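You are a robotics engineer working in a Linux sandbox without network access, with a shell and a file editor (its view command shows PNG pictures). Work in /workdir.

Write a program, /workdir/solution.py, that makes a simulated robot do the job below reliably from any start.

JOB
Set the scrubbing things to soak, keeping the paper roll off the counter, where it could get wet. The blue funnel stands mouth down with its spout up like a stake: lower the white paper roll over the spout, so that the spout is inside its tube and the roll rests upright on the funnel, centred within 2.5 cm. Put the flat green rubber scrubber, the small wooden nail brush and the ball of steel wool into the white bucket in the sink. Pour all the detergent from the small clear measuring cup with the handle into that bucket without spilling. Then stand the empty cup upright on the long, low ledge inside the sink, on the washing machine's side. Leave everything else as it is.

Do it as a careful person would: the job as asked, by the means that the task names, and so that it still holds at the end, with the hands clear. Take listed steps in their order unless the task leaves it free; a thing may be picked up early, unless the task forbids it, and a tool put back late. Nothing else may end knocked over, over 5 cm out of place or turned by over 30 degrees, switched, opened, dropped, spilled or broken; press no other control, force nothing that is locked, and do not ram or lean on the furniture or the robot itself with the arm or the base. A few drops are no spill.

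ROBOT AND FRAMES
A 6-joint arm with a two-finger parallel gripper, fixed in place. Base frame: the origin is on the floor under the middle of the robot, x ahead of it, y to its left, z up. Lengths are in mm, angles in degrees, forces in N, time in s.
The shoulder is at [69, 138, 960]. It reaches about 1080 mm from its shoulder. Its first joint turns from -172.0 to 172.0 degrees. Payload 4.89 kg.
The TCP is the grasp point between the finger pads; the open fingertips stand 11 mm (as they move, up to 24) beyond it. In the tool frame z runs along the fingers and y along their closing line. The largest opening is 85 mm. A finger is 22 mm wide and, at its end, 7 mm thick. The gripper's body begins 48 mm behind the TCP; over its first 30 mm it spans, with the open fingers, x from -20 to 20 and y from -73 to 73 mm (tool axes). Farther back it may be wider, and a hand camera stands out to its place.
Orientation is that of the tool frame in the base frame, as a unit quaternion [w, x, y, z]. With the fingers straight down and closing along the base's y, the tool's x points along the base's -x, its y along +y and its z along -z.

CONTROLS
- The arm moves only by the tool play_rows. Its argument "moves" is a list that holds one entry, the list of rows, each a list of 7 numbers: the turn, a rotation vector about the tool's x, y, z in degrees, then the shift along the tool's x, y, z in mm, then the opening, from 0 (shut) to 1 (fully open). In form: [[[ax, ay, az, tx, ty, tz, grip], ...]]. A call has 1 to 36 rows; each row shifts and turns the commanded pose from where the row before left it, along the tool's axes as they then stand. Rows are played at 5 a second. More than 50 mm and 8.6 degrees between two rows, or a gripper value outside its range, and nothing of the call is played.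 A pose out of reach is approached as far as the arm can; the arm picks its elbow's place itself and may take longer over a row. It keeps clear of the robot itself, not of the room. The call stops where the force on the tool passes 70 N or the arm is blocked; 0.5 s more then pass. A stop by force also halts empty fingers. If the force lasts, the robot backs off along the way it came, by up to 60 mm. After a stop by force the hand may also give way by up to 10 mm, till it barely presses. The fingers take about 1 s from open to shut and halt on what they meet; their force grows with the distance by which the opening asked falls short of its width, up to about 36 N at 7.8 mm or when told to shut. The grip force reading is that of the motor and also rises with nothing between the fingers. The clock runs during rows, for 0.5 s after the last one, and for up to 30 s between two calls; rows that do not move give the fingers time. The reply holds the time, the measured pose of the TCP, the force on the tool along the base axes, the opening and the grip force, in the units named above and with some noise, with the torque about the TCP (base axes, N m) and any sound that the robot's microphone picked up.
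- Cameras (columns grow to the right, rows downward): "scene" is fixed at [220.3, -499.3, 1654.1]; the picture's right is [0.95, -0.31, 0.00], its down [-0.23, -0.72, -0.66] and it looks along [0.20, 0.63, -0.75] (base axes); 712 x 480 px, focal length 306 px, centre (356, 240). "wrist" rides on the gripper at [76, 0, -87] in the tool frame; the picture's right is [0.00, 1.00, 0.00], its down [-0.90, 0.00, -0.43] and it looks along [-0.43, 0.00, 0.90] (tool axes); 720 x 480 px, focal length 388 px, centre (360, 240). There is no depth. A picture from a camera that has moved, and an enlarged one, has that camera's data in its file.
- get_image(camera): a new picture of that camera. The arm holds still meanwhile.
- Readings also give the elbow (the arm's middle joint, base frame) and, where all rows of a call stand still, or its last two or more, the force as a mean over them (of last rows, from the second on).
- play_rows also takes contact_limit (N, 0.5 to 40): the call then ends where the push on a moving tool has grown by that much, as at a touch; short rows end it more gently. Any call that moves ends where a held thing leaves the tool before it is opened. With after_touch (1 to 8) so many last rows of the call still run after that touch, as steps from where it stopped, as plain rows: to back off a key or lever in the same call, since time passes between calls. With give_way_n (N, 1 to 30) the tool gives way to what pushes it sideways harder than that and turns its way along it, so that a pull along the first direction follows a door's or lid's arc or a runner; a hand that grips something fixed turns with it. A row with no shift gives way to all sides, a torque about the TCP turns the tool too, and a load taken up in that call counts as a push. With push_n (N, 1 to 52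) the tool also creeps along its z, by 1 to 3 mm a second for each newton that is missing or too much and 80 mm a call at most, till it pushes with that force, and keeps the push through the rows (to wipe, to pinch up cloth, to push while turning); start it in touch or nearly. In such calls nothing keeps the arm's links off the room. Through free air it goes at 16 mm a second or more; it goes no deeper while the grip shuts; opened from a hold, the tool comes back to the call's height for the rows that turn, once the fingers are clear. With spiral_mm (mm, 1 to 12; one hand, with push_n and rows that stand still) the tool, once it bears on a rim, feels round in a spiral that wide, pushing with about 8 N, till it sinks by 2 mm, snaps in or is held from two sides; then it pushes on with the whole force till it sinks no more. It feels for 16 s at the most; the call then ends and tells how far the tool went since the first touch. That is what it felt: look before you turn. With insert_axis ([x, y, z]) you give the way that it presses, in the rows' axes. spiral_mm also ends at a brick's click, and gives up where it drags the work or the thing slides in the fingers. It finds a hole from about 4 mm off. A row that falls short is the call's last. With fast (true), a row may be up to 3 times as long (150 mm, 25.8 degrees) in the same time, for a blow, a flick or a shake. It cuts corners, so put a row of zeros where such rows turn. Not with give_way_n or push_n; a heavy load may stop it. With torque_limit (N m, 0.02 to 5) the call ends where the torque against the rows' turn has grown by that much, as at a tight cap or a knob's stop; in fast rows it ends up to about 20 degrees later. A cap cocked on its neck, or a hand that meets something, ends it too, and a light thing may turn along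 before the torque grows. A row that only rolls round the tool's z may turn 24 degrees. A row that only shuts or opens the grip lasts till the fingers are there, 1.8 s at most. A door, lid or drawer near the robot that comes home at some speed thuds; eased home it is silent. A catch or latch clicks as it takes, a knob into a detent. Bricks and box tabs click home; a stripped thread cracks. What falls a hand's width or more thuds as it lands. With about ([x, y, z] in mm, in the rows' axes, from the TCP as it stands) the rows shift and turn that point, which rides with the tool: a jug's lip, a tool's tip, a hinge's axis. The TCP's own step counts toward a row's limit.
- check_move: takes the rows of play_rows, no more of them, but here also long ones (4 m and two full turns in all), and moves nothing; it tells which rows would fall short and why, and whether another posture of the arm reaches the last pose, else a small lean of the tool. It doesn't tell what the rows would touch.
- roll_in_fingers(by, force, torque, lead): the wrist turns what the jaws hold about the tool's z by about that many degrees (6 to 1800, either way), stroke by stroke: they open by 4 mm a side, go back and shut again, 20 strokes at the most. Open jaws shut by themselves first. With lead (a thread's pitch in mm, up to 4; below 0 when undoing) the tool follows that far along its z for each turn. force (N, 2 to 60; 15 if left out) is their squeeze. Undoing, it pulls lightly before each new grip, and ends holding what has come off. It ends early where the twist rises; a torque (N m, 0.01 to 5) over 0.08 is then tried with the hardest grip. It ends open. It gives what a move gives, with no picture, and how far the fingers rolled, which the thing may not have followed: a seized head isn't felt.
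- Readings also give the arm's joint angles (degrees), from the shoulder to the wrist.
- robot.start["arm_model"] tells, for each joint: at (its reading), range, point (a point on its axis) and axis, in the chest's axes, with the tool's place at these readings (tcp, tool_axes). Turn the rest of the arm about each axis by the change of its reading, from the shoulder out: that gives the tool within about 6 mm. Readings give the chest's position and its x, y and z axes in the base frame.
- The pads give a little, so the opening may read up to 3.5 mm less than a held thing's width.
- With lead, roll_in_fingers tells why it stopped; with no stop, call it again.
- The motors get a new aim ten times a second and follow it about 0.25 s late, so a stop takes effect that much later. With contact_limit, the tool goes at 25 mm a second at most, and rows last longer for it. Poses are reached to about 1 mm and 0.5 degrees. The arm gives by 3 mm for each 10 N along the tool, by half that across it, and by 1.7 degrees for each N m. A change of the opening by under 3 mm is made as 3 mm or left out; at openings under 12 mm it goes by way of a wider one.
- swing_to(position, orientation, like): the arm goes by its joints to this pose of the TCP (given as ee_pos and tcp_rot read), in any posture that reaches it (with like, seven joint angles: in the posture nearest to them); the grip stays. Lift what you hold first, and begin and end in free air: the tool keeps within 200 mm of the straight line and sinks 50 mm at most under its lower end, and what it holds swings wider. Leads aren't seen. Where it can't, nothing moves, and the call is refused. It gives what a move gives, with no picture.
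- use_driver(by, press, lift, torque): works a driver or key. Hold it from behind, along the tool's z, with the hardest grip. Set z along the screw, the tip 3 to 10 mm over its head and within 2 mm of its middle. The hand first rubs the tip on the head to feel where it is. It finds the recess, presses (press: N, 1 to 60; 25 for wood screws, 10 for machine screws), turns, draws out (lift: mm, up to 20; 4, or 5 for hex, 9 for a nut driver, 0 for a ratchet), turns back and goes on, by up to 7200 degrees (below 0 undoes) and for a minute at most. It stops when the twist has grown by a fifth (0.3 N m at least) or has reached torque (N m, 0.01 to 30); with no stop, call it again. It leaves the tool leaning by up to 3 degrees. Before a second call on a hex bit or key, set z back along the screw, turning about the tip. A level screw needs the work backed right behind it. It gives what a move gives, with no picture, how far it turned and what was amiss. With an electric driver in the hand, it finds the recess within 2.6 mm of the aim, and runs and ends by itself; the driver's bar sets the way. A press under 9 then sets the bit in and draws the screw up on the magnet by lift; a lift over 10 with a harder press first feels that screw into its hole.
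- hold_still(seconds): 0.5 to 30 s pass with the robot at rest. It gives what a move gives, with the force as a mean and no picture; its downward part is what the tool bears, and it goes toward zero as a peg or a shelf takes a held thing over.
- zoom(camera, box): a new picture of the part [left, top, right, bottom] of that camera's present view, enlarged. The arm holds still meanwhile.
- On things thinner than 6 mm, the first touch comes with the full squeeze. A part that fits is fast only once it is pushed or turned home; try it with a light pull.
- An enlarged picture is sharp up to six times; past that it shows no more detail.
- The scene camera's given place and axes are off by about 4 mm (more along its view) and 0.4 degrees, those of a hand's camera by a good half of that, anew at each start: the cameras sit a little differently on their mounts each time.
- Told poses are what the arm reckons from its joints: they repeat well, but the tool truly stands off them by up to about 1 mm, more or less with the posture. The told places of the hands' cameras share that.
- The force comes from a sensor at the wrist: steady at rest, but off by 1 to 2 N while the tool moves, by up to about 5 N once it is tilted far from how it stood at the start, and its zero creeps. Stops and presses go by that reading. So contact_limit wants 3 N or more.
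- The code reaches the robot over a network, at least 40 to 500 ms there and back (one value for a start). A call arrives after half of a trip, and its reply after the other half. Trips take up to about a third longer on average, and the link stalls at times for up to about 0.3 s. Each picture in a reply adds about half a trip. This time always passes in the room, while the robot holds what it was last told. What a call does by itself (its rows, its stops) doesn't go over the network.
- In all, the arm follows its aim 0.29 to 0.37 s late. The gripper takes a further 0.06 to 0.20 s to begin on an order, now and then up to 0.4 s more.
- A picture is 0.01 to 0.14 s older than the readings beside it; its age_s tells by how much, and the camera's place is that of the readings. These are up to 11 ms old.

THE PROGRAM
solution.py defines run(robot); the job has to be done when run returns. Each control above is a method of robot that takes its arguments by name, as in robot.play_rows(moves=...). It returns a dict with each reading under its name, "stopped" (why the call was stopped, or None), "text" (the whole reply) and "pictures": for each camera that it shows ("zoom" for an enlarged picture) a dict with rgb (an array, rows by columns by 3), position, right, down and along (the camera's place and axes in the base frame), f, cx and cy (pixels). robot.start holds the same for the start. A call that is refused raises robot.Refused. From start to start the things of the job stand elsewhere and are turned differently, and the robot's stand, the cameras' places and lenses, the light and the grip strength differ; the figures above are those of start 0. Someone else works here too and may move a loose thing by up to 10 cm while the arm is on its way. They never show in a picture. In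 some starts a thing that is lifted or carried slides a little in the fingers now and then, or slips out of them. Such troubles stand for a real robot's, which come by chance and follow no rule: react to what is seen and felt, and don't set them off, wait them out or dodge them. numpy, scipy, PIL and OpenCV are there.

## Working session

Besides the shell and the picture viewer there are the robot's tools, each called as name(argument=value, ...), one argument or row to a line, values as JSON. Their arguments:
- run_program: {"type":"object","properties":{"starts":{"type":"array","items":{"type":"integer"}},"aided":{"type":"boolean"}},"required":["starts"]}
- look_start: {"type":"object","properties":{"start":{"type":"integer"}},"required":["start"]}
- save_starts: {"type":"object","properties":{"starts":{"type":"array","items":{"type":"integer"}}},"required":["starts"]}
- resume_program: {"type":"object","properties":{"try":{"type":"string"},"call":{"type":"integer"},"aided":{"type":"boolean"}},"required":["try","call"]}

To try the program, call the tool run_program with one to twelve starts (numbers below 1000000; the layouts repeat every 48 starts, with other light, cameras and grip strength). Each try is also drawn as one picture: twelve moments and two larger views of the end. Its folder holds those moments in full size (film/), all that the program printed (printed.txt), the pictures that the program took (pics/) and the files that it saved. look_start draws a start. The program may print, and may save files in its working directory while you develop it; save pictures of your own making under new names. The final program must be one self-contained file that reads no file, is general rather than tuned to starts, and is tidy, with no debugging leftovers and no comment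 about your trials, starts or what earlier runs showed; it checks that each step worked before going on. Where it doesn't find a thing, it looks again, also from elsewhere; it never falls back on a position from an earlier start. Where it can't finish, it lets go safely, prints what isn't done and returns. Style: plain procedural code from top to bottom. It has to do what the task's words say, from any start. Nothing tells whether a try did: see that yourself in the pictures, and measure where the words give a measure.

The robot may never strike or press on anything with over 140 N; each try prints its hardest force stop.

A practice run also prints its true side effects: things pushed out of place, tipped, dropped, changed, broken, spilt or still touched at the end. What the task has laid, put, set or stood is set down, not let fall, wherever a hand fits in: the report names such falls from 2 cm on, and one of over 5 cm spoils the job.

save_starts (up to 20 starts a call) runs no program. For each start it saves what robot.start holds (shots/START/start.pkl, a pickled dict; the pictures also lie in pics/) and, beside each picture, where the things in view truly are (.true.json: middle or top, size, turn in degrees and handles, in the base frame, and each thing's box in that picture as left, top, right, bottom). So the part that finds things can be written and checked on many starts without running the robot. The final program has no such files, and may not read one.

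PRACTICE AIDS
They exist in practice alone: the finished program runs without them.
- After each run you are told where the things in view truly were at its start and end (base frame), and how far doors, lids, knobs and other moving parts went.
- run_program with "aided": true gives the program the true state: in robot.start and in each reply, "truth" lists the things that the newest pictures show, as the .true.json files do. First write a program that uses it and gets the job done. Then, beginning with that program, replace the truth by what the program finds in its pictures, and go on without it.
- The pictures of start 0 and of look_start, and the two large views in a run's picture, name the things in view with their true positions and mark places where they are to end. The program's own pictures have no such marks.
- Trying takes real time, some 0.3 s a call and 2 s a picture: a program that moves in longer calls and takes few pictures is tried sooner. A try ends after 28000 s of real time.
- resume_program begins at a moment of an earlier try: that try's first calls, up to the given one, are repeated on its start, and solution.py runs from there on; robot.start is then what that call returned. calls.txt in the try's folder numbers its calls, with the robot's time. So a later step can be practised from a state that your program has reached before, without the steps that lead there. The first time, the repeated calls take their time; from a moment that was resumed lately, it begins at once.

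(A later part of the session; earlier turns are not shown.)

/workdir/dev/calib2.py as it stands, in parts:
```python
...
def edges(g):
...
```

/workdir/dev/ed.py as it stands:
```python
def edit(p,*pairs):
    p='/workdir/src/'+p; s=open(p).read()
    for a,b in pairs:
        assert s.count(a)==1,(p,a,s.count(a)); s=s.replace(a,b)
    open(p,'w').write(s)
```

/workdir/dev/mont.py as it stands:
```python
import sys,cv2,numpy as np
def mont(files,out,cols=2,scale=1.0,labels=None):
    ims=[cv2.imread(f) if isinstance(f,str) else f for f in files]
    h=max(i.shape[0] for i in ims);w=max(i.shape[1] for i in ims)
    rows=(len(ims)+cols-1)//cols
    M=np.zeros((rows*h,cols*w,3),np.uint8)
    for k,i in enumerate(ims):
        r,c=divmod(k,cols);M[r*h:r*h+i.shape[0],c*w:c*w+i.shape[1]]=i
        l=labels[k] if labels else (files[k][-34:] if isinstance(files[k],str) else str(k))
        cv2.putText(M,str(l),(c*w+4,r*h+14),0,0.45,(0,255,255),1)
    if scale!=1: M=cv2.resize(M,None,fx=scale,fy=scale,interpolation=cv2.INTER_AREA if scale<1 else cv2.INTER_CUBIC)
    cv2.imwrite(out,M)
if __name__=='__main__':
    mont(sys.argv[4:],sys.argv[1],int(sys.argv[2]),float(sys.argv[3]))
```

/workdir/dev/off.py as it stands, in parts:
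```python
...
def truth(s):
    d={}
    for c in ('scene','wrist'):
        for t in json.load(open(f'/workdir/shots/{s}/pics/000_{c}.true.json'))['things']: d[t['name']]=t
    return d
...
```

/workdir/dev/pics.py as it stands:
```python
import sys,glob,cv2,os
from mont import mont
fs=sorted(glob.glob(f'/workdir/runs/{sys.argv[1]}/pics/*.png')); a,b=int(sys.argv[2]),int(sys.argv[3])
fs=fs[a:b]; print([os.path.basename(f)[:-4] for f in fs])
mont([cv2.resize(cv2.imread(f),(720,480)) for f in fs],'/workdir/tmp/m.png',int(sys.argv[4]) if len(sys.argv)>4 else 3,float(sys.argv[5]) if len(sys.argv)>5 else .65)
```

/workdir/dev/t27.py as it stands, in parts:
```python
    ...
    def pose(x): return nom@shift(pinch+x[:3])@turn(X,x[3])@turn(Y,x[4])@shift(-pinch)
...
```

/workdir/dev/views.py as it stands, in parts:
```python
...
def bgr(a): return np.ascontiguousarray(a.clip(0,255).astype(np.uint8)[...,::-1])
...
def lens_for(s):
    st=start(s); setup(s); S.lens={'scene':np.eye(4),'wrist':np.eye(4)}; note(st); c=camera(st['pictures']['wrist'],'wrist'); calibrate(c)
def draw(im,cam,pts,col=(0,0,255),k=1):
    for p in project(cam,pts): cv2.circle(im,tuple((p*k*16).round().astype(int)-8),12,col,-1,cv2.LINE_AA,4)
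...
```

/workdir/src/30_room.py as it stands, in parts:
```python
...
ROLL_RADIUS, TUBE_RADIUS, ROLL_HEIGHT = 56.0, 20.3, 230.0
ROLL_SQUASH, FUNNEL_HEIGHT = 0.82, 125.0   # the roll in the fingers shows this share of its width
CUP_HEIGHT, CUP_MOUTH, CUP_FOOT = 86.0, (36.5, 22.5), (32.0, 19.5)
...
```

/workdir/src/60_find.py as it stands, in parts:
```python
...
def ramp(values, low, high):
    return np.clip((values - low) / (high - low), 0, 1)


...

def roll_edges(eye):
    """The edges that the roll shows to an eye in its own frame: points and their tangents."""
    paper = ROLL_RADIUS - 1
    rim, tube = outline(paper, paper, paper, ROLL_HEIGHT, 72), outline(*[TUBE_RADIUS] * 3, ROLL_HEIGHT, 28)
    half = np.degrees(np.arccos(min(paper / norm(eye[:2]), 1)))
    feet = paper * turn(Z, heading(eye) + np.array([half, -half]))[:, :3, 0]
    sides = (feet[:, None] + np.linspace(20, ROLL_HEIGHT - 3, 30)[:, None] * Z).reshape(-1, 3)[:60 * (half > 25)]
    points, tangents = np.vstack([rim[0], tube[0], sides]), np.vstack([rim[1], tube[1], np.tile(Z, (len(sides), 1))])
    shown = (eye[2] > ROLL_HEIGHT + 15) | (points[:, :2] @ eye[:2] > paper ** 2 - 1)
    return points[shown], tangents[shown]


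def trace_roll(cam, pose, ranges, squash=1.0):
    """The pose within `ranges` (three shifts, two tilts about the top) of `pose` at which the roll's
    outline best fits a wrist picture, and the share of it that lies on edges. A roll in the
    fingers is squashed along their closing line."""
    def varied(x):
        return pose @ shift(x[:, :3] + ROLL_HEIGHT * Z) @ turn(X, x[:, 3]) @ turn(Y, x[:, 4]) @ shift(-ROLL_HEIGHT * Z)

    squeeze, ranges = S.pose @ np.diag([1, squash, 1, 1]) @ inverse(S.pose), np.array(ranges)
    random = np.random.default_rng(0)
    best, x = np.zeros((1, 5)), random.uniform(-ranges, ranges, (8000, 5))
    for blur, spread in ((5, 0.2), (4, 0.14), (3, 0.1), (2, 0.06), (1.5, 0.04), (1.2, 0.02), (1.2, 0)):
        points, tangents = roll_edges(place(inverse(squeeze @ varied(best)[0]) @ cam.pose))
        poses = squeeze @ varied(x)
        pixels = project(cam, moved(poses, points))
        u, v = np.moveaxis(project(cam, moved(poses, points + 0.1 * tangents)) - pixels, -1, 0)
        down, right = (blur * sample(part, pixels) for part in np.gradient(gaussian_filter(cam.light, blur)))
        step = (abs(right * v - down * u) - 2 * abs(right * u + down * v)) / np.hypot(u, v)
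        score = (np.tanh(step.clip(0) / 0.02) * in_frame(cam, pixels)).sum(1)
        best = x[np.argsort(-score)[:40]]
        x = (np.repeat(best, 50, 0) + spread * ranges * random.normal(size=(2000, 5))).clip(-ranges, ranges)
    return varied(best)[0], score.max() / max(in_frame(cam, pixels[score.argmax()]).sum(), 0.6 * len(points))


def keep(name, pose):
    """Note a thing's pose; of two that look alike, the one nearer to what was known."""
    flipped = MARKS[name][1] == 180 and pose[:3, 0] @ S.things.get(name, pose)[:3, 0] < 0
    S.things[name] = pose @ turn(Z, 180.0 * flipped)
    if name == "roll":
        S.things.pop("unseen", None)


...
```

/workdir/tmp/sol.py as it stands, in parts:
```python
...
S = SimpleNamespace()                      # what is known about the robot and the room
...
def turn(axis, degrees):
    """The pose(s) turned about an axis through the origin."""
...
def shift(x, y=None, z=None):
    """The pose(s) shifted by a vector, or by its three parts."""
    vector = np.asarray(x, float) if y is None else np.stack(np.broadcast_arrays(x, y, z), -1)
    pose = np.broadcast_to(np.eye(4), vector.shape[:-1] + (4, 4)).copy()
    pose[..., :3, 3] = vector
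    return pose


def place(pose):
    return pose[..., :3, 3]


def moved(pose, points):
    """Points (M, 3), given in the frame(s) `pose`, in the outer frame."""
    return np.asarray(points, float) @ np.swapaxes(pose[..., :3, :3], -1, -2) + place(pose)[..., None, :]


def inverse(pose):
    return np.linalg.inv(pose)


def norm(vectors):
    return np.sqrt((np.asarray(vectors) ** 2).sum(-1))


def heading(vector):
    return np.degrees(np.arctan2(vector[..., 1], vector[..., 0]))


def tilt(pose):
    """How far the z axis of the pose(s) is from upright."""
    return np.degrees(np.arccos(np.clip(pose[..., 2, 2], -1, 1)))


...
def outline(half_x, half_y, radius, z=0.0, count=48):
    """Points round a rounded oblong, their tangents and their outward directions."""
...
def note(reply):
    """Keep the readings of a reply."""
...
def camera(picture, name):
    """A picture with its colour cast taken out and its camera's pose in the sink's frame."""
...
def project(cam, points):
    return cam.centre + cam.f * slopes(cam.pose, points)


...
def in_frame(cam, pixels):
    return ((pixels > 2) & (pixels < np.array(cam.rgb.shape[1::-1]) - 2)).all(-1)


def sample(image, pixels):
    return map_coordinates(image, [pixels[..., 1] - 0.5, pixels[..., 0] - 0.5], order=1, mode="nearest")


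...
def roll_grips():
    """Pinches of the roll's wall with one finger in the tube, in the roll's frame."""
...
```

run_program(
  starts=[30,15,9,21,24,1,5],
  aided=true,
)

```text
start 30: the program ran to its end; ended at 129 s after 60 calls; force stops 0; side effects: none; picture: runs/037_start30/film.png
truly, at the start (base frame, mm): kitchen roll middle [-1.0, -579.0, 1029.0], turned 149.0 degrees; funnel middle [283.0, -871.0, 976.0], turned -126.0 degrees; silicone scrubber middle [798.0, -453.0, 935.0], turned -135.0 degrees; bucket middle [499.0, -424.0, 751.0], turned -129.0 degrees; nail brush middle [582.0, -19.0, 931.0], turned -36.0 degrees; steel scourer middle [718.0, -173.0, 931.0], turned 150.0 degrees; measuring cup middle [883.0, -341.0, 957.0], turned 9.0 degrees; sink ledge top [242.0, -607.0, 828.0], turned -135.0 degrees; swivel spout middle [603.0, -549.0, 1019.0], turned to 35.5 degrees (shut -35.0, open 60.0); bucket handle middle [413.0, -530.0, 886.0], turned to -0.0 degrees (shut 0.0, open 164.0)
truly, at the end (base frame, mm): kitchen roll middle [288.0, -863.0, 1086.0], turned -117.0 degrees; funnel middle [278.0, -878.0, 976.0], turned -126.0 degrees; silicone scrubber middle [798.0, -453.0, 935.0], turned -135.0 degrees; bucket middle [499.0, -424.0, 751.0], turned -129.0 degrees; nail brush middle [582.0, -19.0, 931.0], turned -36.0 degrees; steel scourer middle [718.0, -173.0, 931.0], turned 150.0 degrees; measuring cup middle [883.0, -341.0, 957.0], turned 9.0 degrees; sink ledge top [242.0, -607.0, 828.0], turned -135.0 degrees; hand soap pump middle [378.0, -718.0, 976.0], slid to -0.0 (shut 0.0, open 9.0); castile soap pump middle [451.0, -746.0, 980.0], slid to -0.0 (shut 0.0, open 9.0); hand soap bottle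 middle [376.0, -721.0, 894.0], turned -131.0 degrees; castile soap bottle middle [453.0, -750.0, 897.0], turned -135.0 degrees; wash temperature dial middle [-93.0, -914.0, 1024.0], turned to 76.0 degrees (shut 0.0, open 114.0)
truly, parts that move: swivel spout turns from -35 (shut) to 60 (open) degrees: 35.5 at the start, 35.5 to 35.5 on the way, 35.5 at the end; bucket handle turns from 0 (shut) to 164 (open) degrees: -0 at the start, -0 to -0 on the way, -0 at the end; hand soap pump slides from 0 (shut) to 9 (open) mm: -0 at the start, -0 to -0 on the way, -0 at the end; castile soap pump slides from 0 (shut) to 9 (open) mm: -0 at the start, -0 to -0 on the way, -0 at the end; cold tap handle turns from 0 (shut) to 80 (open) degrees: 0 at the start, 0 to 0 on the way, 0 at the end; hot tap handle turns from 0 (shut) to 80 (open) degrees: 0 at the start, 0 to 0 on the way, 0 at the end; outlet test button slides from 0 (shut) to 2 (open) mm: -0 at the start, -0 to -0 on the way, -0 at the end; soil level dial turns from 0 (shut) to 114 (open) degrees: 76 at the start, 76 to 76 on the way, 76 at the end
  . trace 1.0 [ -4 -13   0] 4.0
  . trace 0.94 [ 1 -4  1] 0.6
  . held 0.83 [ 9  2 -3 -1  1 -4] 3.0
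  .    true tilt 3 errs [-7  0  4] [-3  1  1] lean 35
trouble: no clear way
  . roll touch 6.0 limit 30
  . trace 0.91 [-26  14   1] 8.0
  . trace 0.94 [-2 -2 -2] 0.25
  . held 0.87 [ 1  2  1 -1  1  1] 0.78
  .    true tilt 1 errs [ 0  0 -1] [0 1 0] lean 35
  . held 0.76 [6 1 1 0 1 1] 2.0
  .    true tilt 2 errs [-2 -1  0] [0 1 0] lean 35
  . roll touch 7.0
  . roll off 0.9 [  0   2 172] 3.0
  .    true tilt 3 errs [ 2 -2  5] [1 1 0] lean 35
True

start 15: the program ran to its end; ended at 84 s after 35 calls; force stops 0; side effects: none; picture: runs/037_start15/film.png
truly, at the start (base frame, mm): kitchen roll middle [687.0, -4.0, 1029.0], turned -141.0 degrees; funnel middle [961.0, 288.0, 976.0], turned -169.0 degrees; silicone scrubber middle [488.0, 763.0, 935.0], turned -45.0 degrees; bucket middle [469.0, 454.0, 751.0], turned -39.0 degrees; nail brush middle [79.0, 481.0, 931.0], turned 13.0 degrees; steel scourer middle [234.0, 699.0, 931.0], turned -101.0 degrees; measuring cup middle [342.0, 782.0, 957.0], turned -40.0 degrees; sink ledge top [642.0, 207.0, 828.0], turned -45.0 degrees; night light middle [200.0, 738.0, 1216.0], turned 45.0 degrees
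truly, at the end (base frame, mm): kitchen roll middle [969.0, 293.0, 1085.0], turned 161.0 degrees; funnel middle [959.0, 280.0, 976.0], turned -169.0 degrees; silicone scrubber middle [488.0, 763.0, 935.0], turned -45.0 degrees; bucket middle [469.0, 454.0, 751.0], turned -39.0 degrees; nail brush middle [79.0, 481.0, 931.0], turned 13.0 degrees; steel scourer middle [234.0, 699.0, 931.0], turned -101.0 degrees; measuring cup middle [342.0, 782.0, 957.0], turned -40.0 degrees; hand soap pump middle [763.0, 333.0, 976.0], slid to -0.0 (shut 0.0, open 9.0); castile soap pump middle [791.0, 406.0, 980.0], slid to -0.0 (shut 0.0, open 9.0); soil level dial middle [873.0, -51.0, 1024.0], turned to 76.0 degrees (shut 0.0, open 114.0); hand soap bottle middle [766.0, 331.0, 894.0], turned -41.0 degrees; castile soap bottle middle [795.0, 408.0, 897.0], turned -45.0 degrees
truly, parts that move: hand soap pump slides from 0 (shut) to 9 (open) mm: -0 at the start, -0 to -0 on the way, -0 at the end; castile soap pump slides from 0 (shut) to 9 (open) mm: -0 at the start, -0 to -0 on the way, -0 at the end; swivel spout turns from -35 (shut) to 60 (open) degrees: 35.5 at the start, 35.5 to 35.5 on the way, 35.5 at the end; cold tap handle turns from 0 (shut) to 80 (open) degrees: 0 at the start, 0 to 0 on the way, 0 at the end; hot tap handle turns from 0 (shut) to 80 (open) degrees: 0 at the start, 0 to 0 on the way, 0 at the end; bucket handle turns from 0 (shut) to 164 (open) degrees: -0 at the start, -0 to -0 on the way, -0 at the end; soil level dial turns from 0 (shut) to 114 (open) degrees: 76 at the start, 76 to 76 on the way, 76 at the end; wash temperature dial turns from 0 (shut) to 114 (open) degrees: 76 at the start, 76 to 76 on the way, 76 at the end
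  . trace 0.9 [-27 -23   1] 9.0
  . trace 0.9 [ 2 -1  2] 0.35
  . held 0.83 [ 1 -4 -2  3  2 -2] 1.0
  .    true tilt 1 errs [-1  1  1] [1 1 0] lean 55
  . held 0.89 [-1 -4 -2  2  1 -2] 1.0
  .    true tilt 1 errs [0 2 3] [0 0 1] lean 55
  . roll touch 9.0
  . roll off 0.89 [  1   3 171] 5.0
  .    true tilt 5 errs [ 0 -3  8] [ 0 -1  0] lean 55
True

start 9: the program ran to its end; ended at 92 s after 36 calls; force stops 0; side effects: none; picture: runs/037_start9/film.png
truly, at the start (base frame, mm): kitchen roll middle [47.0, -682.0, 1029.0], turned -50.0 degrees; funnel middle [189.0, -865.0, 976.0], turned -44.0 degrees; silicone scrubber middle [834.0, -559.0, 935.0], turned -135.0 degrees; bucket middle [504.0, -532.0, 751.0], turned -129.0 degrees; nail brush middle [590.0, -121.0, 931.0], turned 46.0 degrees; steel scourer middle [642.0, -191.0, 931.0], turned -58.0 degrees; measuring cup middle [853.0, -442.0, 957.0], turned -88.0 degrees; sink ledge top [277.0, -713.0, 828.0], turned -135.0 degrees
truly, at the end (base frame, mm): kitchen roll middle [176.0, -854.0, 1085.0], turned 72.0 degrees; funnel middle [189.0, -865.0, 976.0], turned -44.0 degrees; silicone scrubber middle [834.0, -559.0, 935.0], turned -135.0 degrees; bucket middle [504.0, -532.0, 751.0], turned -129.0 degrees; nail brush middle [590.0, -121.0, 931.0], turned 46.0 degrees; steel scourer middle [642.0, -191.0, 931.0], turned -58.0 degrees; measuring cup middle [853.0, -442.0, 957.0], turned -88.0 degrees; sink ledge top [277.0, -713.0, 828.0], turned -135.0 degrees; hand soap pump middle [381.0, -826.0, 976.0], slid to -0.0 (shut 0.0, open 9.0); castile soap pump middle [455.0, -855.0, 980.0], slid to -0.0 (shut 0.0, open 9.0); hand soap bottle middle [380.0, -829.0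, 894.0], turned -131.0 degrees
truly, parts that move: hand soap pump slides from 0 (shut) to 9 (open) mm: -0 at the start, -0 to -0 on the way, -0 at the end; swivel spout turns from -35 (shut) to 60 (open) degrees: 35.5 at the start, 35.5 to 35.5 on the way, 35.5 at the end; cold tap handle turns from 0 (shut) to 80 (open) degrees: 0 at the start, 0 to 0 on the way, 0 at the end; bucket handle turns from 0 (shut) to 164 (open) degrees: -0 at the start, -0 to -0 on the way, -0 at the end; hot tap handle turns from 0 (shut) to 80 (open) degrees: 0 at the start, 0 to 0 on the way, 0 at the end; castile soap pump slides from 0 (shut) to 9 (open) mm: -0 at the start, -0 to -0 on the way, -0 at the end; soil level dial turns from 0 (shut) to 114 (open) degrees: 76 at the start, 76 to 76 on the way, 76 at the end; wash temperature dial turns from 0 (shut) to 114 (open) degrees: 76 at the start, 76 to 76 on the way, 76 at the end
  . trace 0.98 [ 3 30  0] 8.0
  . trace 0.93 [-1 -1  2] 0.6
  . held 0.8 [ 3 -5 -1  2  0 -1] 1.0
  .    true tilt 1 errs [ 0  2 -1] [ 2  0 -2] lean 35
  . held 0.76 [ 3 -4 -2  2  1 -2] 1.0
  .    true tilt 1 errs [-1  2 -1] [ 1  0 -2] lean 35
  . roll touch 7.0
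  . roll off 0.87 [ -3   0 170] 3.0
  .    true tilt 3 errs [3 1 6] [ 1  1 -1] lean 35
True

start 21: the program ran to its end; ended at 194 s after 95 calls; force stops 0; side effects: none; picture: runs/037_start21/film.png
truly, at the start (base frame, mm): kitchen roll middle [613.0, 89.0, 1029.0], turned 128.0 degrees; funnel middle [893.0, 379.0, 976.0], turned 104.0 degrees; silicone scrubber middle [417.0, 834.0, 935.0], turned -45.0 degrees; bucket middle [405.0, 518.0, 751.0], turned -39.0 degrees; nail brush middle [68.0, 599.0, 931.0], turned 98.0 degrees; steel scourer middle [193.0, 761.0, 931.0], turned -34.0 degrees; measuring cup middle [317.0, 919.0, 957.0], turned 13.0 degrees; sink ledge top [571.0, 277.0, 828.0], turned -45.0 degrees
truly, at the end (base frame, mm): kitchen roll middle [889.0, 371.0, 1086.0], turned 96.0 degrees; funnel middle [892.0, 385.0, 976.0], turned 103.0 degrees; silicone scrubber middle [417.0, 834.0, 935.0], turned -45.0 degrees; bucket middle [405.0, 518.0, 751.0], turned -39.0 degrees; nail brush middle [68.0, 599.0, 931.0], turned 98.0 degrees; steel scourer middle [193.0, 761.0, 931.0], turned -34.0 degrees; measuring cup middle [317.0, 919.0, 957.0], turned 13.0 degrees; sink ledge top [571.0, 277.0, 828.0], turned -45.0 degrees; hand soap pump middle [699.0, 396.0, 976.0], slid to -0.0 (shut 0.0, open 9.0); castile soap pump middle [727.0, 469.0, 980.0], slid to -0.0 (shut 0.0, open 9.0); soil level dial middle [802.0, 19.0, 1024.0], turned to 76.0 degrees (shut 0.0, open 114.0); hand soap bottle middle [702.0, 394.0, 894.0], turned -41.0 degrees; castile soap bottle middle [732.0, 472.0, 897.0], turned -45.0 degrees; wash temperature dial middle [879.0, -57.0, 1024.0], turned to 76.0 degrees (shut 0.0, open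 114.0)
truly, parts that move: hand soap pump slides from 0 (shut) to 9 (open) mm: -0 at the start, -0 to -0 on the way, -0 at the end; castile soap pump slides from 0 (shut) to 9 (open) mm: -0 at the start, -0 to -0 on the way, -0 at the end; swivel spout turns from -35 (shut) to 60 (open) degrees: 35.5 at the start, 35.5 to 35.5 on the way, 35.5 at the end; cold tap handle turns from 0 (shut) to 80 (open) degrees: 0 at the start, 0 to 0 on the way, 0 at the end; hot tap handle turns from 0 (shut) to 80 (open) degrees: 0 at the start, 0 to 0 on the way, 0 at the end; bucket handle turns from 0 (shut) to 164 (open) degrees: -0 at the start, -0 to -0 on the way, -0 at the end; soil level dial turns from 0 (shut) to 114 (open) degrees: 76 at the start, 76 to 76 on the way, 76 at the end; wash temperature dial turns from 0 (shut) to 114 (open) degrees: 76 at the start, 76 to 76 on the way, 76 at the end
  . trace 0.98 [-3  0 -3] 0.45
  . trace 0.88 [2 0 4] 0.5
  . held 0.66 [-19   7  -1  10  -9  -4] 9.0
  .    true tilt 2 errs [ 2 -2  4] [-3 -3  1] lean 45
  . held 0.62 [-3  1 -6  6 -6 -6] 3.0
  .    true tilt 7 errs [-3 -3  1] [-1 -5 -5] lean 53
  . held 0.6 [ 8 -5  6  0  0  5] 2.0
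  .    true tilt 10 errs [ 0 -6 -5] [ 4 -8  1] lean 55
  . held 0.61 [-3  2  0 -2  2  0] 0.37
  .    true tilt 8 errs [ 3 -7  0] [ 1 -6  0] lean 53
  . roll touch 5.0
  . roll off 0.87 [ -8   7 172] 10.0
  .    true tilt 10 errs [ 10 -10   5] [ 3 -2  2] lean 53
trouble: the roll does not stand upright on the funnel
  . trace 1.0 [ 19 -27   2] 9.0
  . trace 0.96 [ 29 -23   3] 9.0
  . trace 0.95 [ 32 -20   3] 9.0
  . held 0.74 [29 34  5  0  1  1] 11.0
  .    true tilt 11 errs [-14 -16  -2] [1 2 1] lean 45
trouble: no clear way
  . roll touch 4.0 limit 30
  . trace 0.94 [ 4 22 -5] 11.0
  . trace 0.77 [ 31 -27   3] 10.0
  . held 0.72 [ 16 -32   2   1   1   0] 9.0
  .    true tilt 8 errs [-8 12 -1] [ 0 -3  0] lean 45
  . held 0.72 [4 4 0 1 1 0] 0.8
  .    true tilt 0 errs [ 1 -3  0] [ 4 -1  0] lean 42
  . roll touch 7.0
  . roll off 0.74 [ -3   2 173] 4.0
  .    true tilt 3 errs [ 6 -4  5] [ 2 -2  1] lean 42
True

start 24: the program ran to its end; ended at 88 s after 41 calls; force stops 0; side effects: none; picture: runs/037_start24/film.png
truly, at the start (base frame, mm): kitchen roll middle [113.0, -628.0, 1029.0], turned -56.0 degrees; funnel middle [235.0, -768.0, 976.0], turned -35.0 degrees; silicone scrubber middle [834.0, -417.0, 935.0], turned -135.0 degrees; bucket middle [535.0, -388.0, 751.0], turned -129.0 degrees; nail brush middle [535.0, -22.0, 931.0], turned -131.0 degrees; steel scourer middle [747.0, -129.0, 931.0], turned -111.0 degrees; measuring cup middle [889.0, -305.0, 957.0], turned -33.0 degrees; sink ledge top [277.0, -571.0, 828.0], turned -135.0 degrees
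truly, at the end (base frame, mm): kitchen roll middle [223.0, -761.0, 1085.0], turned 114.0 degrees; funnel middle [238.0, -762.0, 976.0], turned -35.0 degrees; silicone scrubber middle [834.0, -417.0, 935.0], turned -135.0 degrees; bucket middle [535.0, -388.0, 751.0], turned -129.0 degrees; nail brush middle [535.0, -22.0, 931.0], turned -131.0 degrees; steel scourer middle [747.0, -129.0, 931.0], turned -111.0 degrees; measuring cup middle [889.0, -305.0, 957.0], turned -33.0 degrees; sink ledge top [277.0, -571.0, 828.0], turned -135.0 degrees; soil level dial middle [19.0, -802.0, 1024.0], turned to 76.0 degrees (shut 0.0, open 114.0); hand soap pump middle [414.0, -682.0, 976.0], slid to -0.0 (shut 0.0, open 9.0); castile soap pump middle [487.0, -710.0, 980.0], slid to -0.0 (shut 0.0, open 9.0); hand soap bottle middle [412.0, -685.0, 894.0], turned -131.0 degrees
truly, parts that move: hand soap pump slides from 0 (shut) to 9 (open) mm: -0 at the start, -0 to -0 on the way, -0 at the end; castile soap pump slides from 0 (shut) to 9 (open) mm: -0 at the start, -0 to -0 on the way, -0 at the end; swivel spout turns from -35 (shut) to 60 (open) degrees: 35.5 at the start, 35.5 to 35.5 on the way, 35.5 at the end; cold tap handle turns from 0 (shut) to 80 (open) degrees: 0 at the start, 0 to 0 on the way, 0 at the end; hot tap handle turns from 0 (shut) to 80 (open) degrees: 0 at the start, 0 to 0 on the way, 0 at the end; bucket handle turns from 0 (shut) to 164 (open) degrees: -0 at the start, -0 to -0 on the way, -0 at the end; soil level dial turns from 0 (shut) to 114 (open) degrees: 76 at the start, 76 to 76 on the way, 76 at the end; wash temperature dial turns from 0 (shut) to 114 (open) degrees: 76 at the start, 76 to 76 on the way, 76 at the end
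  . trace 0.92 [-2 22  0] 6.0
  . trace 0.88 [-2  2  1] 0.44
  . held 0.67 [ 1  2 -2  0 -2 -2] 0.84
  .    true tilt 0 errs [-1  2  0] [ 0  2 -2] lean 24
  . held 0.69 [ 6 -5 -2  3 -1 -2] 1.0
  .    true tilt 1 errs [-1  1  0] [ 4 -2 -1] lean 24
  . held 0.68 [-1 -1  1 -1  0  1] 0.25
  .    true tilt 1 errs [ 3 -2 -2] [ 2 -2 -2] lean 23
  . roll touch 6.0
  . roll off 0.92 [ -2  -2 170] 3.0
  .    true tilt 4 errs [3 1 5] [ 1  0 -1] lean 23
True

start 1: the program ran to its end; ended at 81 s after 38 calls; force stops 0; side effects: none; picture: runs/037_start1/film.png
truly, at the start (base frame, mm): kitchen roll middle [499.0, -373.0, 1029.0], turned 84.0 degrees; funnel middle [688.0, -350.0, 976.0], turned 161.0 degrees; silicone scrubber middle [885.0, 294.0, 935.0], turned -90.0 degrees; bucket middle [653.0, 79.0, 751.0], turned -84.0 degrees; nail brush middle [439.0, 370.0, 931.0], turned -10.0 degrees; steel scourer middle [676.0, 398.0, 931.0], turned -146.0 degrees; measuring cup middle [855.0, 432.0, 957.0], turned -71.0 degrees; sink ledge top [600.0, -208.0, 828.0], turned -90.0 degrees
truly, at the end (base frame, mm): kitchen roll middle [701.0, -353.0, 1086.0], turned 81.0 degrees; funnel middle [689.0, -348.0, 976.0], turned 161.0 degrees; bucket middle [653.0, 79.0, 751.0], turned -84.0 degrees; sink ledge top [600.0, -208.0, 828.0], turned -90.0 degrees; hand soap pump middle [774.0, -215.0, 976.0], slid to -0.0 (shut 0.0, open 9.0); soil level dial middle [581.0, -554.0, 1024.0], turned to 76.0 degrees (shut 0.0, open 114.0); castile soap pump middle [846.0, -183.0, 980.0], slid to -0.0 (shut 0.0, open 9.0); hand soap bottle middle [775.0, -218.0, 894.0], turned -86.0 degrees; castile soap bottle middle [851.0, -184.0, 897.0], turned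 -90.0 degrees
truly, parts that move: hand soap pump slides from 0 (shut) to 9 (open) mm: -0 at the start, -0 to -0 on the way, -0 at the end; castile soap pump slides from 0 (shut) to 9 (open) mm: -0 at the start, -0 to -0 on the way, -0 at the end; swivel spout turns from -35 (shut) to 60 (open) degrees: 35.5 at the start, 35.5 to 35.5 on the way, 35.5 at the end; cold tap handle turns from 0 (shut) to 80 (open) degrees: 0 at the start, 0 to 0 on the way, 0 at the end; hot tap handle turns from 0 (shut) to 80 (open) degrees: 0 at the start, 0 to 0 on the way, 0 at the end; bucket handle turns from 0 (shut) to 164 (open) degrees: -0 at the start, -0 to -0 on the way, -0 at the end; soil level dial turns from 0 (shut) to 114 (open) degrees: 76 at the start, 76 to 76 on the way, 76 at the end; wash temperature dial turns from 0 (shut) to 114 (open) degrees: 76 at the start, 76 to 76 on the way, 76 at the end
  . trace 0.98 [  0 -20   0] 5.0
  . trace 0.87 [ 2 -1  0] 0.54
  . held 0.68 [ 2 -5  0  1  1  0] 2.0
  .    true tilt 1 errs [-1  2  0] [ 0 -1  0] lean 12
  . held 0.77 [-4  3  1 -1  2  1] 0.73
  .    true tilt 1 errs [-1  1  0] [-4  4  1] lean 12
  . roll touch 7.0
  . roll off 0.93 [  3   1 173] 2.0
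  .    true tilt 1 errs [-3 -1  5] [-2  1  1] lean 12
True

start 5: the program ran to its end; ended at 195 s after 103 calls; force stops 0; side effects: none; picture: runs/037_start5/film.png
truly, at the start (base frame, mm): kitchen roll middle [611.0, 8.0, 1029.0], turned 12.0 degrees; funnel middle [726.0, 125.0, 976.0], turned -41.0 degrees; silicone scrubber middle [453.0, 798.0, 935.0], turned -45.0 degrees; bucket middle [422.0, 501.0, 751.0], turned -39.0 degrees; nail brush middle [95.0, 540.0, 931.0], turned -177.0 degrees; steel scourer middle [199.0, 726.0, 931.0], turned -143.0 degrees; measuring cup middle [338.0, 853.0, 957.0], turned -15.0 degrees; sink ledge top [607.0, 242.0, 828.0], turned -45.0 degrees; night light middle [165.0, 774.0, 1216.0], turned 45.0 degrees
truly, at the end (base frame, mm): kitchen roll middle [721.0, 134.0, 1085.0], turned 135.0 degrees; funnel middle [726.0, 120.0, 976.0], turned -47.0 degrees; silicone scrubber middle [453.0, 798.0, 935.0], turned -45.0 degrees; bucket middle [422.0, 501.0, 751.0], turned -39.0 degrees; nail brush middle [95.0, 540.0, 931.0], turned -177.0 degrees; steel scourer middle [199.0, 726.0, 931.0], turned -143.0 degrees; measuring cup middle [338.0, 853.0, 957.0], turned -15.0 degrees; sink ledge top [607.0, 242.0, 828.0], turned -45.0 degrees
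truly, parts that move: hand soap pump slides from 0 (shut) to 9 (open) mm: -0 at the start, -0 to -0 on the way, -0 at the end; castile soap pump slides from 0 (shut) to 9 (open) mm: -0 at the start, -0 to -0 on the way, -0 at the end; swivel spout turns from -35 (shut) to 60 (open) degrees: 35.5 at the start, 35.5 to 35.5 on the way, 35.5 at the end; cold tap handle turns from 0 (shut) to 80 (open) degrees: 0 at the start, 0 to 0 on the way, 0 at the end; bucket handle turns from 0 (shut) to 164 (open) degrees: -0 at the start, -0 to -0 on the way, -0 at the end; hot tap handle turns from 0 (shut) to 80 (open) degrees: 0 at the start, 0 to 0 on the way, 0 at the end; soil level dial turns from 0 (shut) to 114 (open) degrees: 76 at the start, 76 to 76 on the way, 76 at the end; wash temperature dial turns from 0 (shut) to 114 (open) degrees: 76 at the start, 76 to 76 on the way, 76 at the end
  . trace 0.97 [-30 -12   1] 9.0
  . trace 0.87 [ 1 -4  0] 0.89
  . held 0.72 [ 5 -5 -3  2  0 -3] 2.0
  .    true tilt 1 errs [1 1 0] [ 4 -1 -3] lean 0
  . held 0.78 [-1  3  0  0 -1  0] 0.88
  .    true tilt 1 errs [ 4 -1 -2] [ 4  0 -2] lean 1
trouble: the roll did not go down onto the funnel
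  . roll touch 2.0 limit 30
  . trace 0.98 [ 21 -15   6] 8.0
  . trace 0.89 [ 3 -4 -2] 0.94
  . held 0.73 [ 5 -6 -2  2 -1 -2] 1.0
  .    true tilt 0 errs [ 1  1 -1] [ 5 -2 -4] lean 0
  . held 0.76 [ 0  2  0  0 -1  0] 0.7
  .    true tilt 1 errs [ 5 -2 -4] [ 5 -1 -3] lean 1
trouble: the roll did not go down onto the funnel
  . roll touch -0.1 limit 30
  . trace 0.97 [ -7 -18   2] 6.0
  . trace 0.87 [ 3 -3  1] 0.86
  . held 0.73 [ 4 -2 -2  1 -2 -2] 1.0
  .    true tilt 0 errs [0 1 1] [ 3 -1 -1] lean 0
  . held 0.76 [ 3 -2 -2  1 -3 -2] 0.7
  .    true tilt 1 errs [0 0 1] [ 2 -3 -2] lean 0
  . roll touch 19.0
  . roll off 0.52 [  4   2 181] 2.0
  .    true tilt 3 errs [-2 -1 17] [ 3  2 10] lean 0
  . trace 0.69 [-20  21  -1] 9.0
True
```

```bash
cd /workdir/dev; cat > t29.py <<'E'
from views import *
def load(run,n):
    pic,k,S.sink,S.lens,S.pose,held,poses=pickle.load(open(f'/workdir/runs/{run}/roll{n}.pkl','rb'))
    return camera(pic,'wrist'),k,held,poses
if __name__=='__main__':
  ims=[]
  for run,n in (('037_start21',1),('037_start21',2),('037_start21',4),('037_start5',1),('037_start5',2),('037_start24',2)):
    cam,k,held,poses=load(run,n)
    sq=S.pose@np.diag([1,.82,1,1])@inverse(S.pose)
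    im=bgr(cam.rgb)
    for P,col in zip(poses,((255,0,0),(0,0,255))): draw(im,cam,moved(sq@P,roll_edges(place(inverse(sq@P)@cam.pose))[0]),col)
    ims.append(im)
  mont(ims,'/workdir/tmp/m.png',3,.9)
E
python3 t29.py
```

```text
(no output)
```

View /workdir/tmp/m.png

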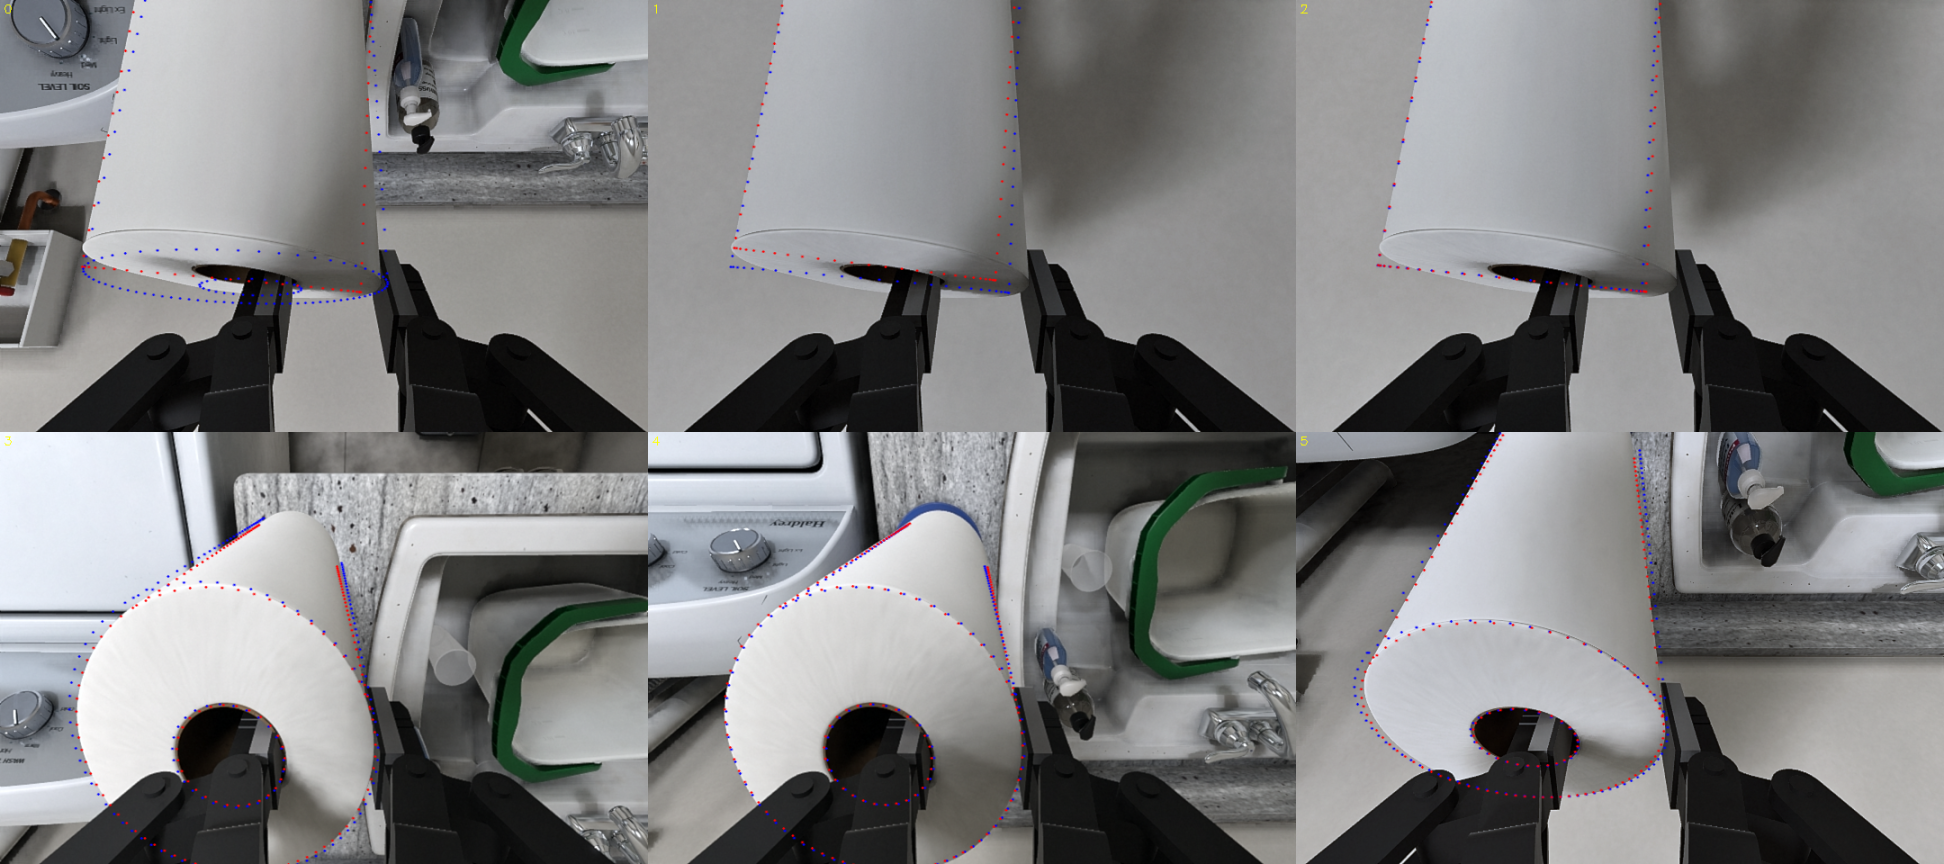

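```bash
cd /workdir/dev; cat > /tmp/e2.py <<'E'
import sys; sys.path.insert(0,'/workdir/dev')
from ed import edit
import re
p='/workdir/src/60_find.py'; s=open(p).read()
a=s.index('def roll_edges'); b=s.index('def keep(')
s=s[:a]+'''def roll_edges(eye):
    """The edges that the roll shows to an eye in its own frame: points and their tangents."""
    paper = ROLL_RADIUS - 1
    rim, tube = outline(paper, paper, paper, ROLL_HEIGHT, 72), outline(*[TUBE_RADIUS + 0.5] * 3, ROLL_HEIGHT, 36)
    half = np.degrees(np.arccos(min(paper / norm(eye[:2]), 1)))
    feet = paper * turn(Z, heading(eye) + np.array([half, -half]))[:, :3, 0]
    sides = (feet[:, None] + np.linspace(10, ROLL_HEIGHT - 3, 36)[:, None] * Z).reshape(-1, 3)[:72 * (half > 25)]
    points, tangents = np.vstack([rim[0], tube[0], sides]), np.vstack([rim[1], tube[1], np.tile(Z, (len(sides), 1))])
    shown = (eye[2] > ROLL_HEIGHT + 15) | (points[:, :2] @ eye[:2] > paper ** 2 - 1)
    return points[shown], tangents[shown]


def trace_roll(cam, pose, ranges, squash=1.0):
    """The pose within `ranges` (three shifts, two tilts about the top) of `pose` at which the roll's
    outline best fits a wrist picture, and the share of it that lies on edges. A roll in the
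    fingers is squashed along their closing line."""
    def varied(x):
        return pose @ shift(x[:, :3] + ROLL_HEIGHT * Z) @ turn(X, x[:, 3]) @ turn(Y, x[:, 4]) @ shift(-ROLL_HEIGHT * Z)

    squeeze, ranges = S.pose @ np.diag([1, squash, 1, 1]) @ inverse(S.pose), np.array(ranges)
    points, tangents = roll_edges(place(inverse(squeeze @ pose) @ cam.pose))
    random = np.random.default_rng(0)
    x = random.triangular(-ranges, 0, ranges, (12000, 5))
    for blur, spread in ((5, 0.16), (4, 0.12), (3, 0.08), (2, 0.05), (1.5, 0.03), (1.2, 0.015), (1.2, 0)):
        poses = squeeze @ varied(x)
        pixels = project(cam, moved(poses, points))
        u, v = np.moveaxis(project(cam, moved(poses, points + 0.1 * tangents)) - pixels, -1, 0)
        unshaded = gaussian_filter(cam.light, blur) - gaussian_filter(cam.light, 3 * blur)
        down, right = (blur * sample(part, pixels) for part in np.gradient(unshaded))
        step = (abs(right * v - down * u) - 2 * abs(right * u + down * v)) / np.hypot(u, v)
        score = ((ramp(step, 0, 0.012) + ramp(step, 0, 0.08)) / 2 * in_frame(cam, pixels)).sum(1)
        best = x[np.argsort(-score)[:60]]
        x = (np.repeat(best, 40, 0) + spread * ranges * random.normal(size=(2400, 5))).clip(-ranges, ranges)
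    return varied(best)[0], score.max() / max(in_frame(cam, pixels[score.argmax()]).sum(), 0.6 * len(points))


'''+s[b:]
open(p,'w').write(s)
edit('30_room.py',("0.82, 125.0 ","0.8, 125.0  "))
E
python3 /tmp/e2.py; cat > t30.py <<'E'
from t29 import *
import glob
def cases():
    G=roll_grips().grips
    for f in sorted(glob.glob('/workdir/runs/0*/roll*.pkl')):
        run,n=f.split('/')[-2],int(f.split('roll')[-1][:-4]); cam,k,held,poses=load(run,n)
        if not held: continue
        noms=S.pose@inverse(G); i=np.argmin(norm(moved(noms-poses[0],[0*Z,230*Z,230*Z+60*Y])).sum(1)) if n==1 or last!=(run,n-1) else i
        last=(run,n)
        yield f'{run} {n}',cam,k,noms[i],G[i]
    for r,s in {'033_start30':30,'034_start30':30,'035_start15':15,'036_start9':9}.items():
        rep,pic,tr=pickle.load(open(f'/workdir/runs/{r}/held.pkl','rb'))
        lens_for(s); note(rep); cam=camera(pic,'wrist'); c=moved(inverse(S.sink),[tr[0]['centre']])[0]
        noms=S.pose@inverse(G); i=np.argmin(tilt(noms)*10+norm(moved(noms,[[0,0,115]])[:,0]-c))
        yield r,cam,tr[0],noms[i],G[i]
if __name__=='__main__':
  ims=[];E=[]
  for tag,cam,k,nom,g in cases():
    c=moved(inverse(S.sink),[k['centre']])[0]
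    P,share=trace_roll(cam,nom@shift(-6*Z),(10,7,13,15,10),ROLL_SQUASH)
    R=nom[:3,:3].T; e=R@(moved(P,[115*Z])[0]-c); E.append(e)
    print(tag,'lean',round(180-tilt(g)),'%.2f'%share,'nom err',(R@(moved(nom,[115*Z])[0]-c)).round(),'err',e.round(),'tilt %.0f'%tilt(P),k['tilt'],'top',(moved(inverse(nom)@P,[230*Z])[0]-230*Z).round())
  print(np.mean(E,0),np.std(E,0))
E
OMP_NUM_THREADS=1 python3 t30.py
```

```text
037_start1 1 lean 12 0.56 nom err [-1.  2. -0.] err [-2.  1. -0.] tilt 1 1 top [-0.  1.  0.]
037_start1 2 lean 12 0.68 nom err [-1.  1. -0.] err [-6.  3.  1.] tilt 1 1 top [-2.  1.  1.]
037_start15 1 lean 55 0.66 nom err [-1.  1.  1.] err [-1.  1.  1.] tilt 1 1 top [-1.  2. -1.]
037_start15 2 lean 55 0.75 nom err [-0.  2.  3.] err [-1.  1.  1.] tilt 1 1 top [-0.  1. -2.]
037_start21 1 lean 45 0.54 nom err [ 2. -2.  4.] err [-16.  11.  -1.] tilt 13 2 top [-1. -4. -7.]
037_start21 2 lean 45 0.47 nom err [ 2. -2.  4.] err [-12.   1.  -2.] tilt 2 7 top [ 5. -6. -7.]
037_start21 3 lean 45 0.44 nom err [ 3. -2.  4.] err [-9. -1. -2.] tilt 1 10 top [ 6. -7. -7.]
037_start21 4 lean 45 0.47 nom err [ 2. -2.  3.] err [-10.  -1.  -3.] tilt 2 8 top [ 7. -6. -7.]
037_start21 6 lean 45 0.58 nom err [-14. -16.  -2.] err [-2.  2.  1.] tilt 11 11 top [-1.  1.  1.]
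037_start21 7 lean 45 0.55 nom err [-8. 12. -1.] err [-0. -2.  0.] tilt 9 8 top [-1.  0.  0.]
037_start21 8 lean 45 0.55 nom err [-7. 12. -0.] err [ 1. -2.  1.] tilt 1 0 top [-1.  1.  0.]
037_start24 1 lean 24 0.66 nom err [-1.  2.  0.] err [-2. -2. -0.] tilt 1 0 top [-1. -2. -0.]
037_start24 2 lean 24 0.61 nom err [-1.  1.  0.] err [ 2. -1. -1.] tilt 2 1 top [ 2. -0. -1.]
037_start24 3 lean 24 0.60 nom err [-2.  1. -0.] err [ 1. -1. -1.] tilt 0 1 top [ 2. -1. -1.]
037_start30 1 lean 35 0.66 nom err [-7. -0.  4.] err [-5.  2.  1.] tilt 2 3 top [-2.  3. -4.]
037_start30 2 lean 35 0.72 nom err [ 0. -0. -1.] err [-3.  1.  1.] tilt 1 1 top [-3.  0.  1.]
037_start30 3 lean 35 0.59 nom err [-2. -1. -0.] err [-2.  1.  1.] tilt 1 2 top [-2.  1.  1.]
037_start5 1 lean 0 0.56 nom err [ 1.  1. -0.] err [ 3. -1. -2.] tilt 1 1 top [ 1. -0. -2.]
037_start5 2 lean 0 0.64 nom err [1. 1. 1.] err [ 2. -0. -1.] tilt 1 1 top [ 1. -1. -2.]
037_start5 3 lean 0 0.56 nom err [ 1.  1. -1.] err [ 3. -1. -2.] tilt 1 0 top [ 1. -1. -1.]
037_start5 4 lean 0 0.64 nom err [ 1.  1. -1.] err [ 3. -1. -2.] tilt 1 1 top [ 2. -2. -1.]
037_start5 5 lean 0 0.55 nom err [0. 1. 1.] err [ 2. -1.  0.] tilt 1 0 top [ 0. -2. -1.]
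037_start5 6 lean 0 0.62 nom err [-0.  0.  1.] err [-0. -2. -1.] tilt 1 1 top [-0. -4. -2.]
037_start9 1 lean 35 0.72 nom err [-0.  2. -1.] err [ 1. -1. -2.] tilt 1 1 top [ 1. -1. -1.]
037_start9 2 lean 35 0.62 nom err [-1.  2. -1.] err [-2. -0. -2.] tilt 1 1 top [ 0.  1. -1.]
033_start30 lean 35 0.63 nom err [ 6.  7. 11.] err [-5.  2.  0.] tilt 6 6 top [ -4.   5. -11.]
034_start30 lean 35 0.61 nom err [ 4. 15. 14.] err [-8.  9.  2.] tilt 7 9 top [ -1.   3. -13.]
035_start15 lean 55 0.60 nom err [ -8. -20.  10.] err [-0.  2.  1.] tilt 12 11 top [  4.  -2. -12.]
036_start9 lean 35 0.61 nom err [-9. -3.  2.] err [-0. -0. -1.] tilt 4 4 top [ 2. -0. -4.]
[-2.3  0.6 -0.4] [4.7 3.  1.3]
```

```bash
cd /workdir/dev; cat > t31.py <<'E'
from t29 import *
for s,n in ((5,2),(5,4),(5,6),(1,2),(24,3),(9,2),(15,2),(30,3),(21,2)):
    cam,k,held,poses=load(f'037_start{s}',n); t=truth(s)['funnel']; a=np.radians(t['yaw'])
    ax=np.array(t['centre'][:2])-10*np.array([np.cos(a),np.sin(a)])
    e=place(S.sink@poses[0])
    print(s,n,'aim-true axis',e[:2]-ax,'z',e[2].round(),'roll centre-axis',np.array(k['centre'][:2])-ax,k['tilt'],k['foot_top_z'],t['size'])
E
python3 t31.py; python3 pics.py 037_start5 4 12 4 .5
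```

```text
5 2 aim-true axis [1.8 3.1] z 1068.0 roll centre-axis [-2.5  0.4] 1 [1069.0, 1302.0] [135.0, 115.0, 125.0]
5 4 aim-true axis [1.5 1.5] z 1067.0 roll centre-axis [ 0.5 -3.6] 1 [1069.0, 1302.0] [135.0, 115.0, 125.0]
5 6 aim-true axis [2.6 0.1] z 1068.0 roll centre-axis [2.5 0.4] 1 [1066.0, 1298.0] [135.0, 115.0, 125.0]
1 2 aim-true axis [-0.3  0.3] z 1067.0 roll centre-axis [ 0.5 -0.7] 1 [1066.0, 1298.0] [135.0, 115.0, 125.0]
24 3 aim-true axis [-0.5 -0.4] z 1067.0 roll centre-axis [-1.8  3.3] 1 [1068.0, 1300.0] [135.0, 115.0, 125.0]
9 2 aim-true axis [-3.1  3.1] z 1067.0 roll centre-axis [-3.8  1.1] 1 [1067.0, 1298.0] [135.0, 115.0, 125.0]
15 2 aim-true axis [ 0.9 -0.5] z 1069.0 roll centre-axis [ 0.2 -2.9] 1 [1065.0, 1298.0] [135.0, 115.0, 125.0]
30 3 aim-true axis [-2.8 -2.7] z 1068.0 roll centre-axis [-1.9 -5.1] 2 [1066.0, 1300.0] [135.0, 115.0, 125.0]
21 2 aim-true axis [-0.9  2.1] z 1067.0 roll centre-axis [-1.4  5.7] 7 [1059.0, 1304.0] [135.0, 115.0, 125.0]
['012_wrist', '013_scene', '016_wrist', '020_wrist', '023_wrist', '027_wrist', '034_wrist', '038_scene']
```

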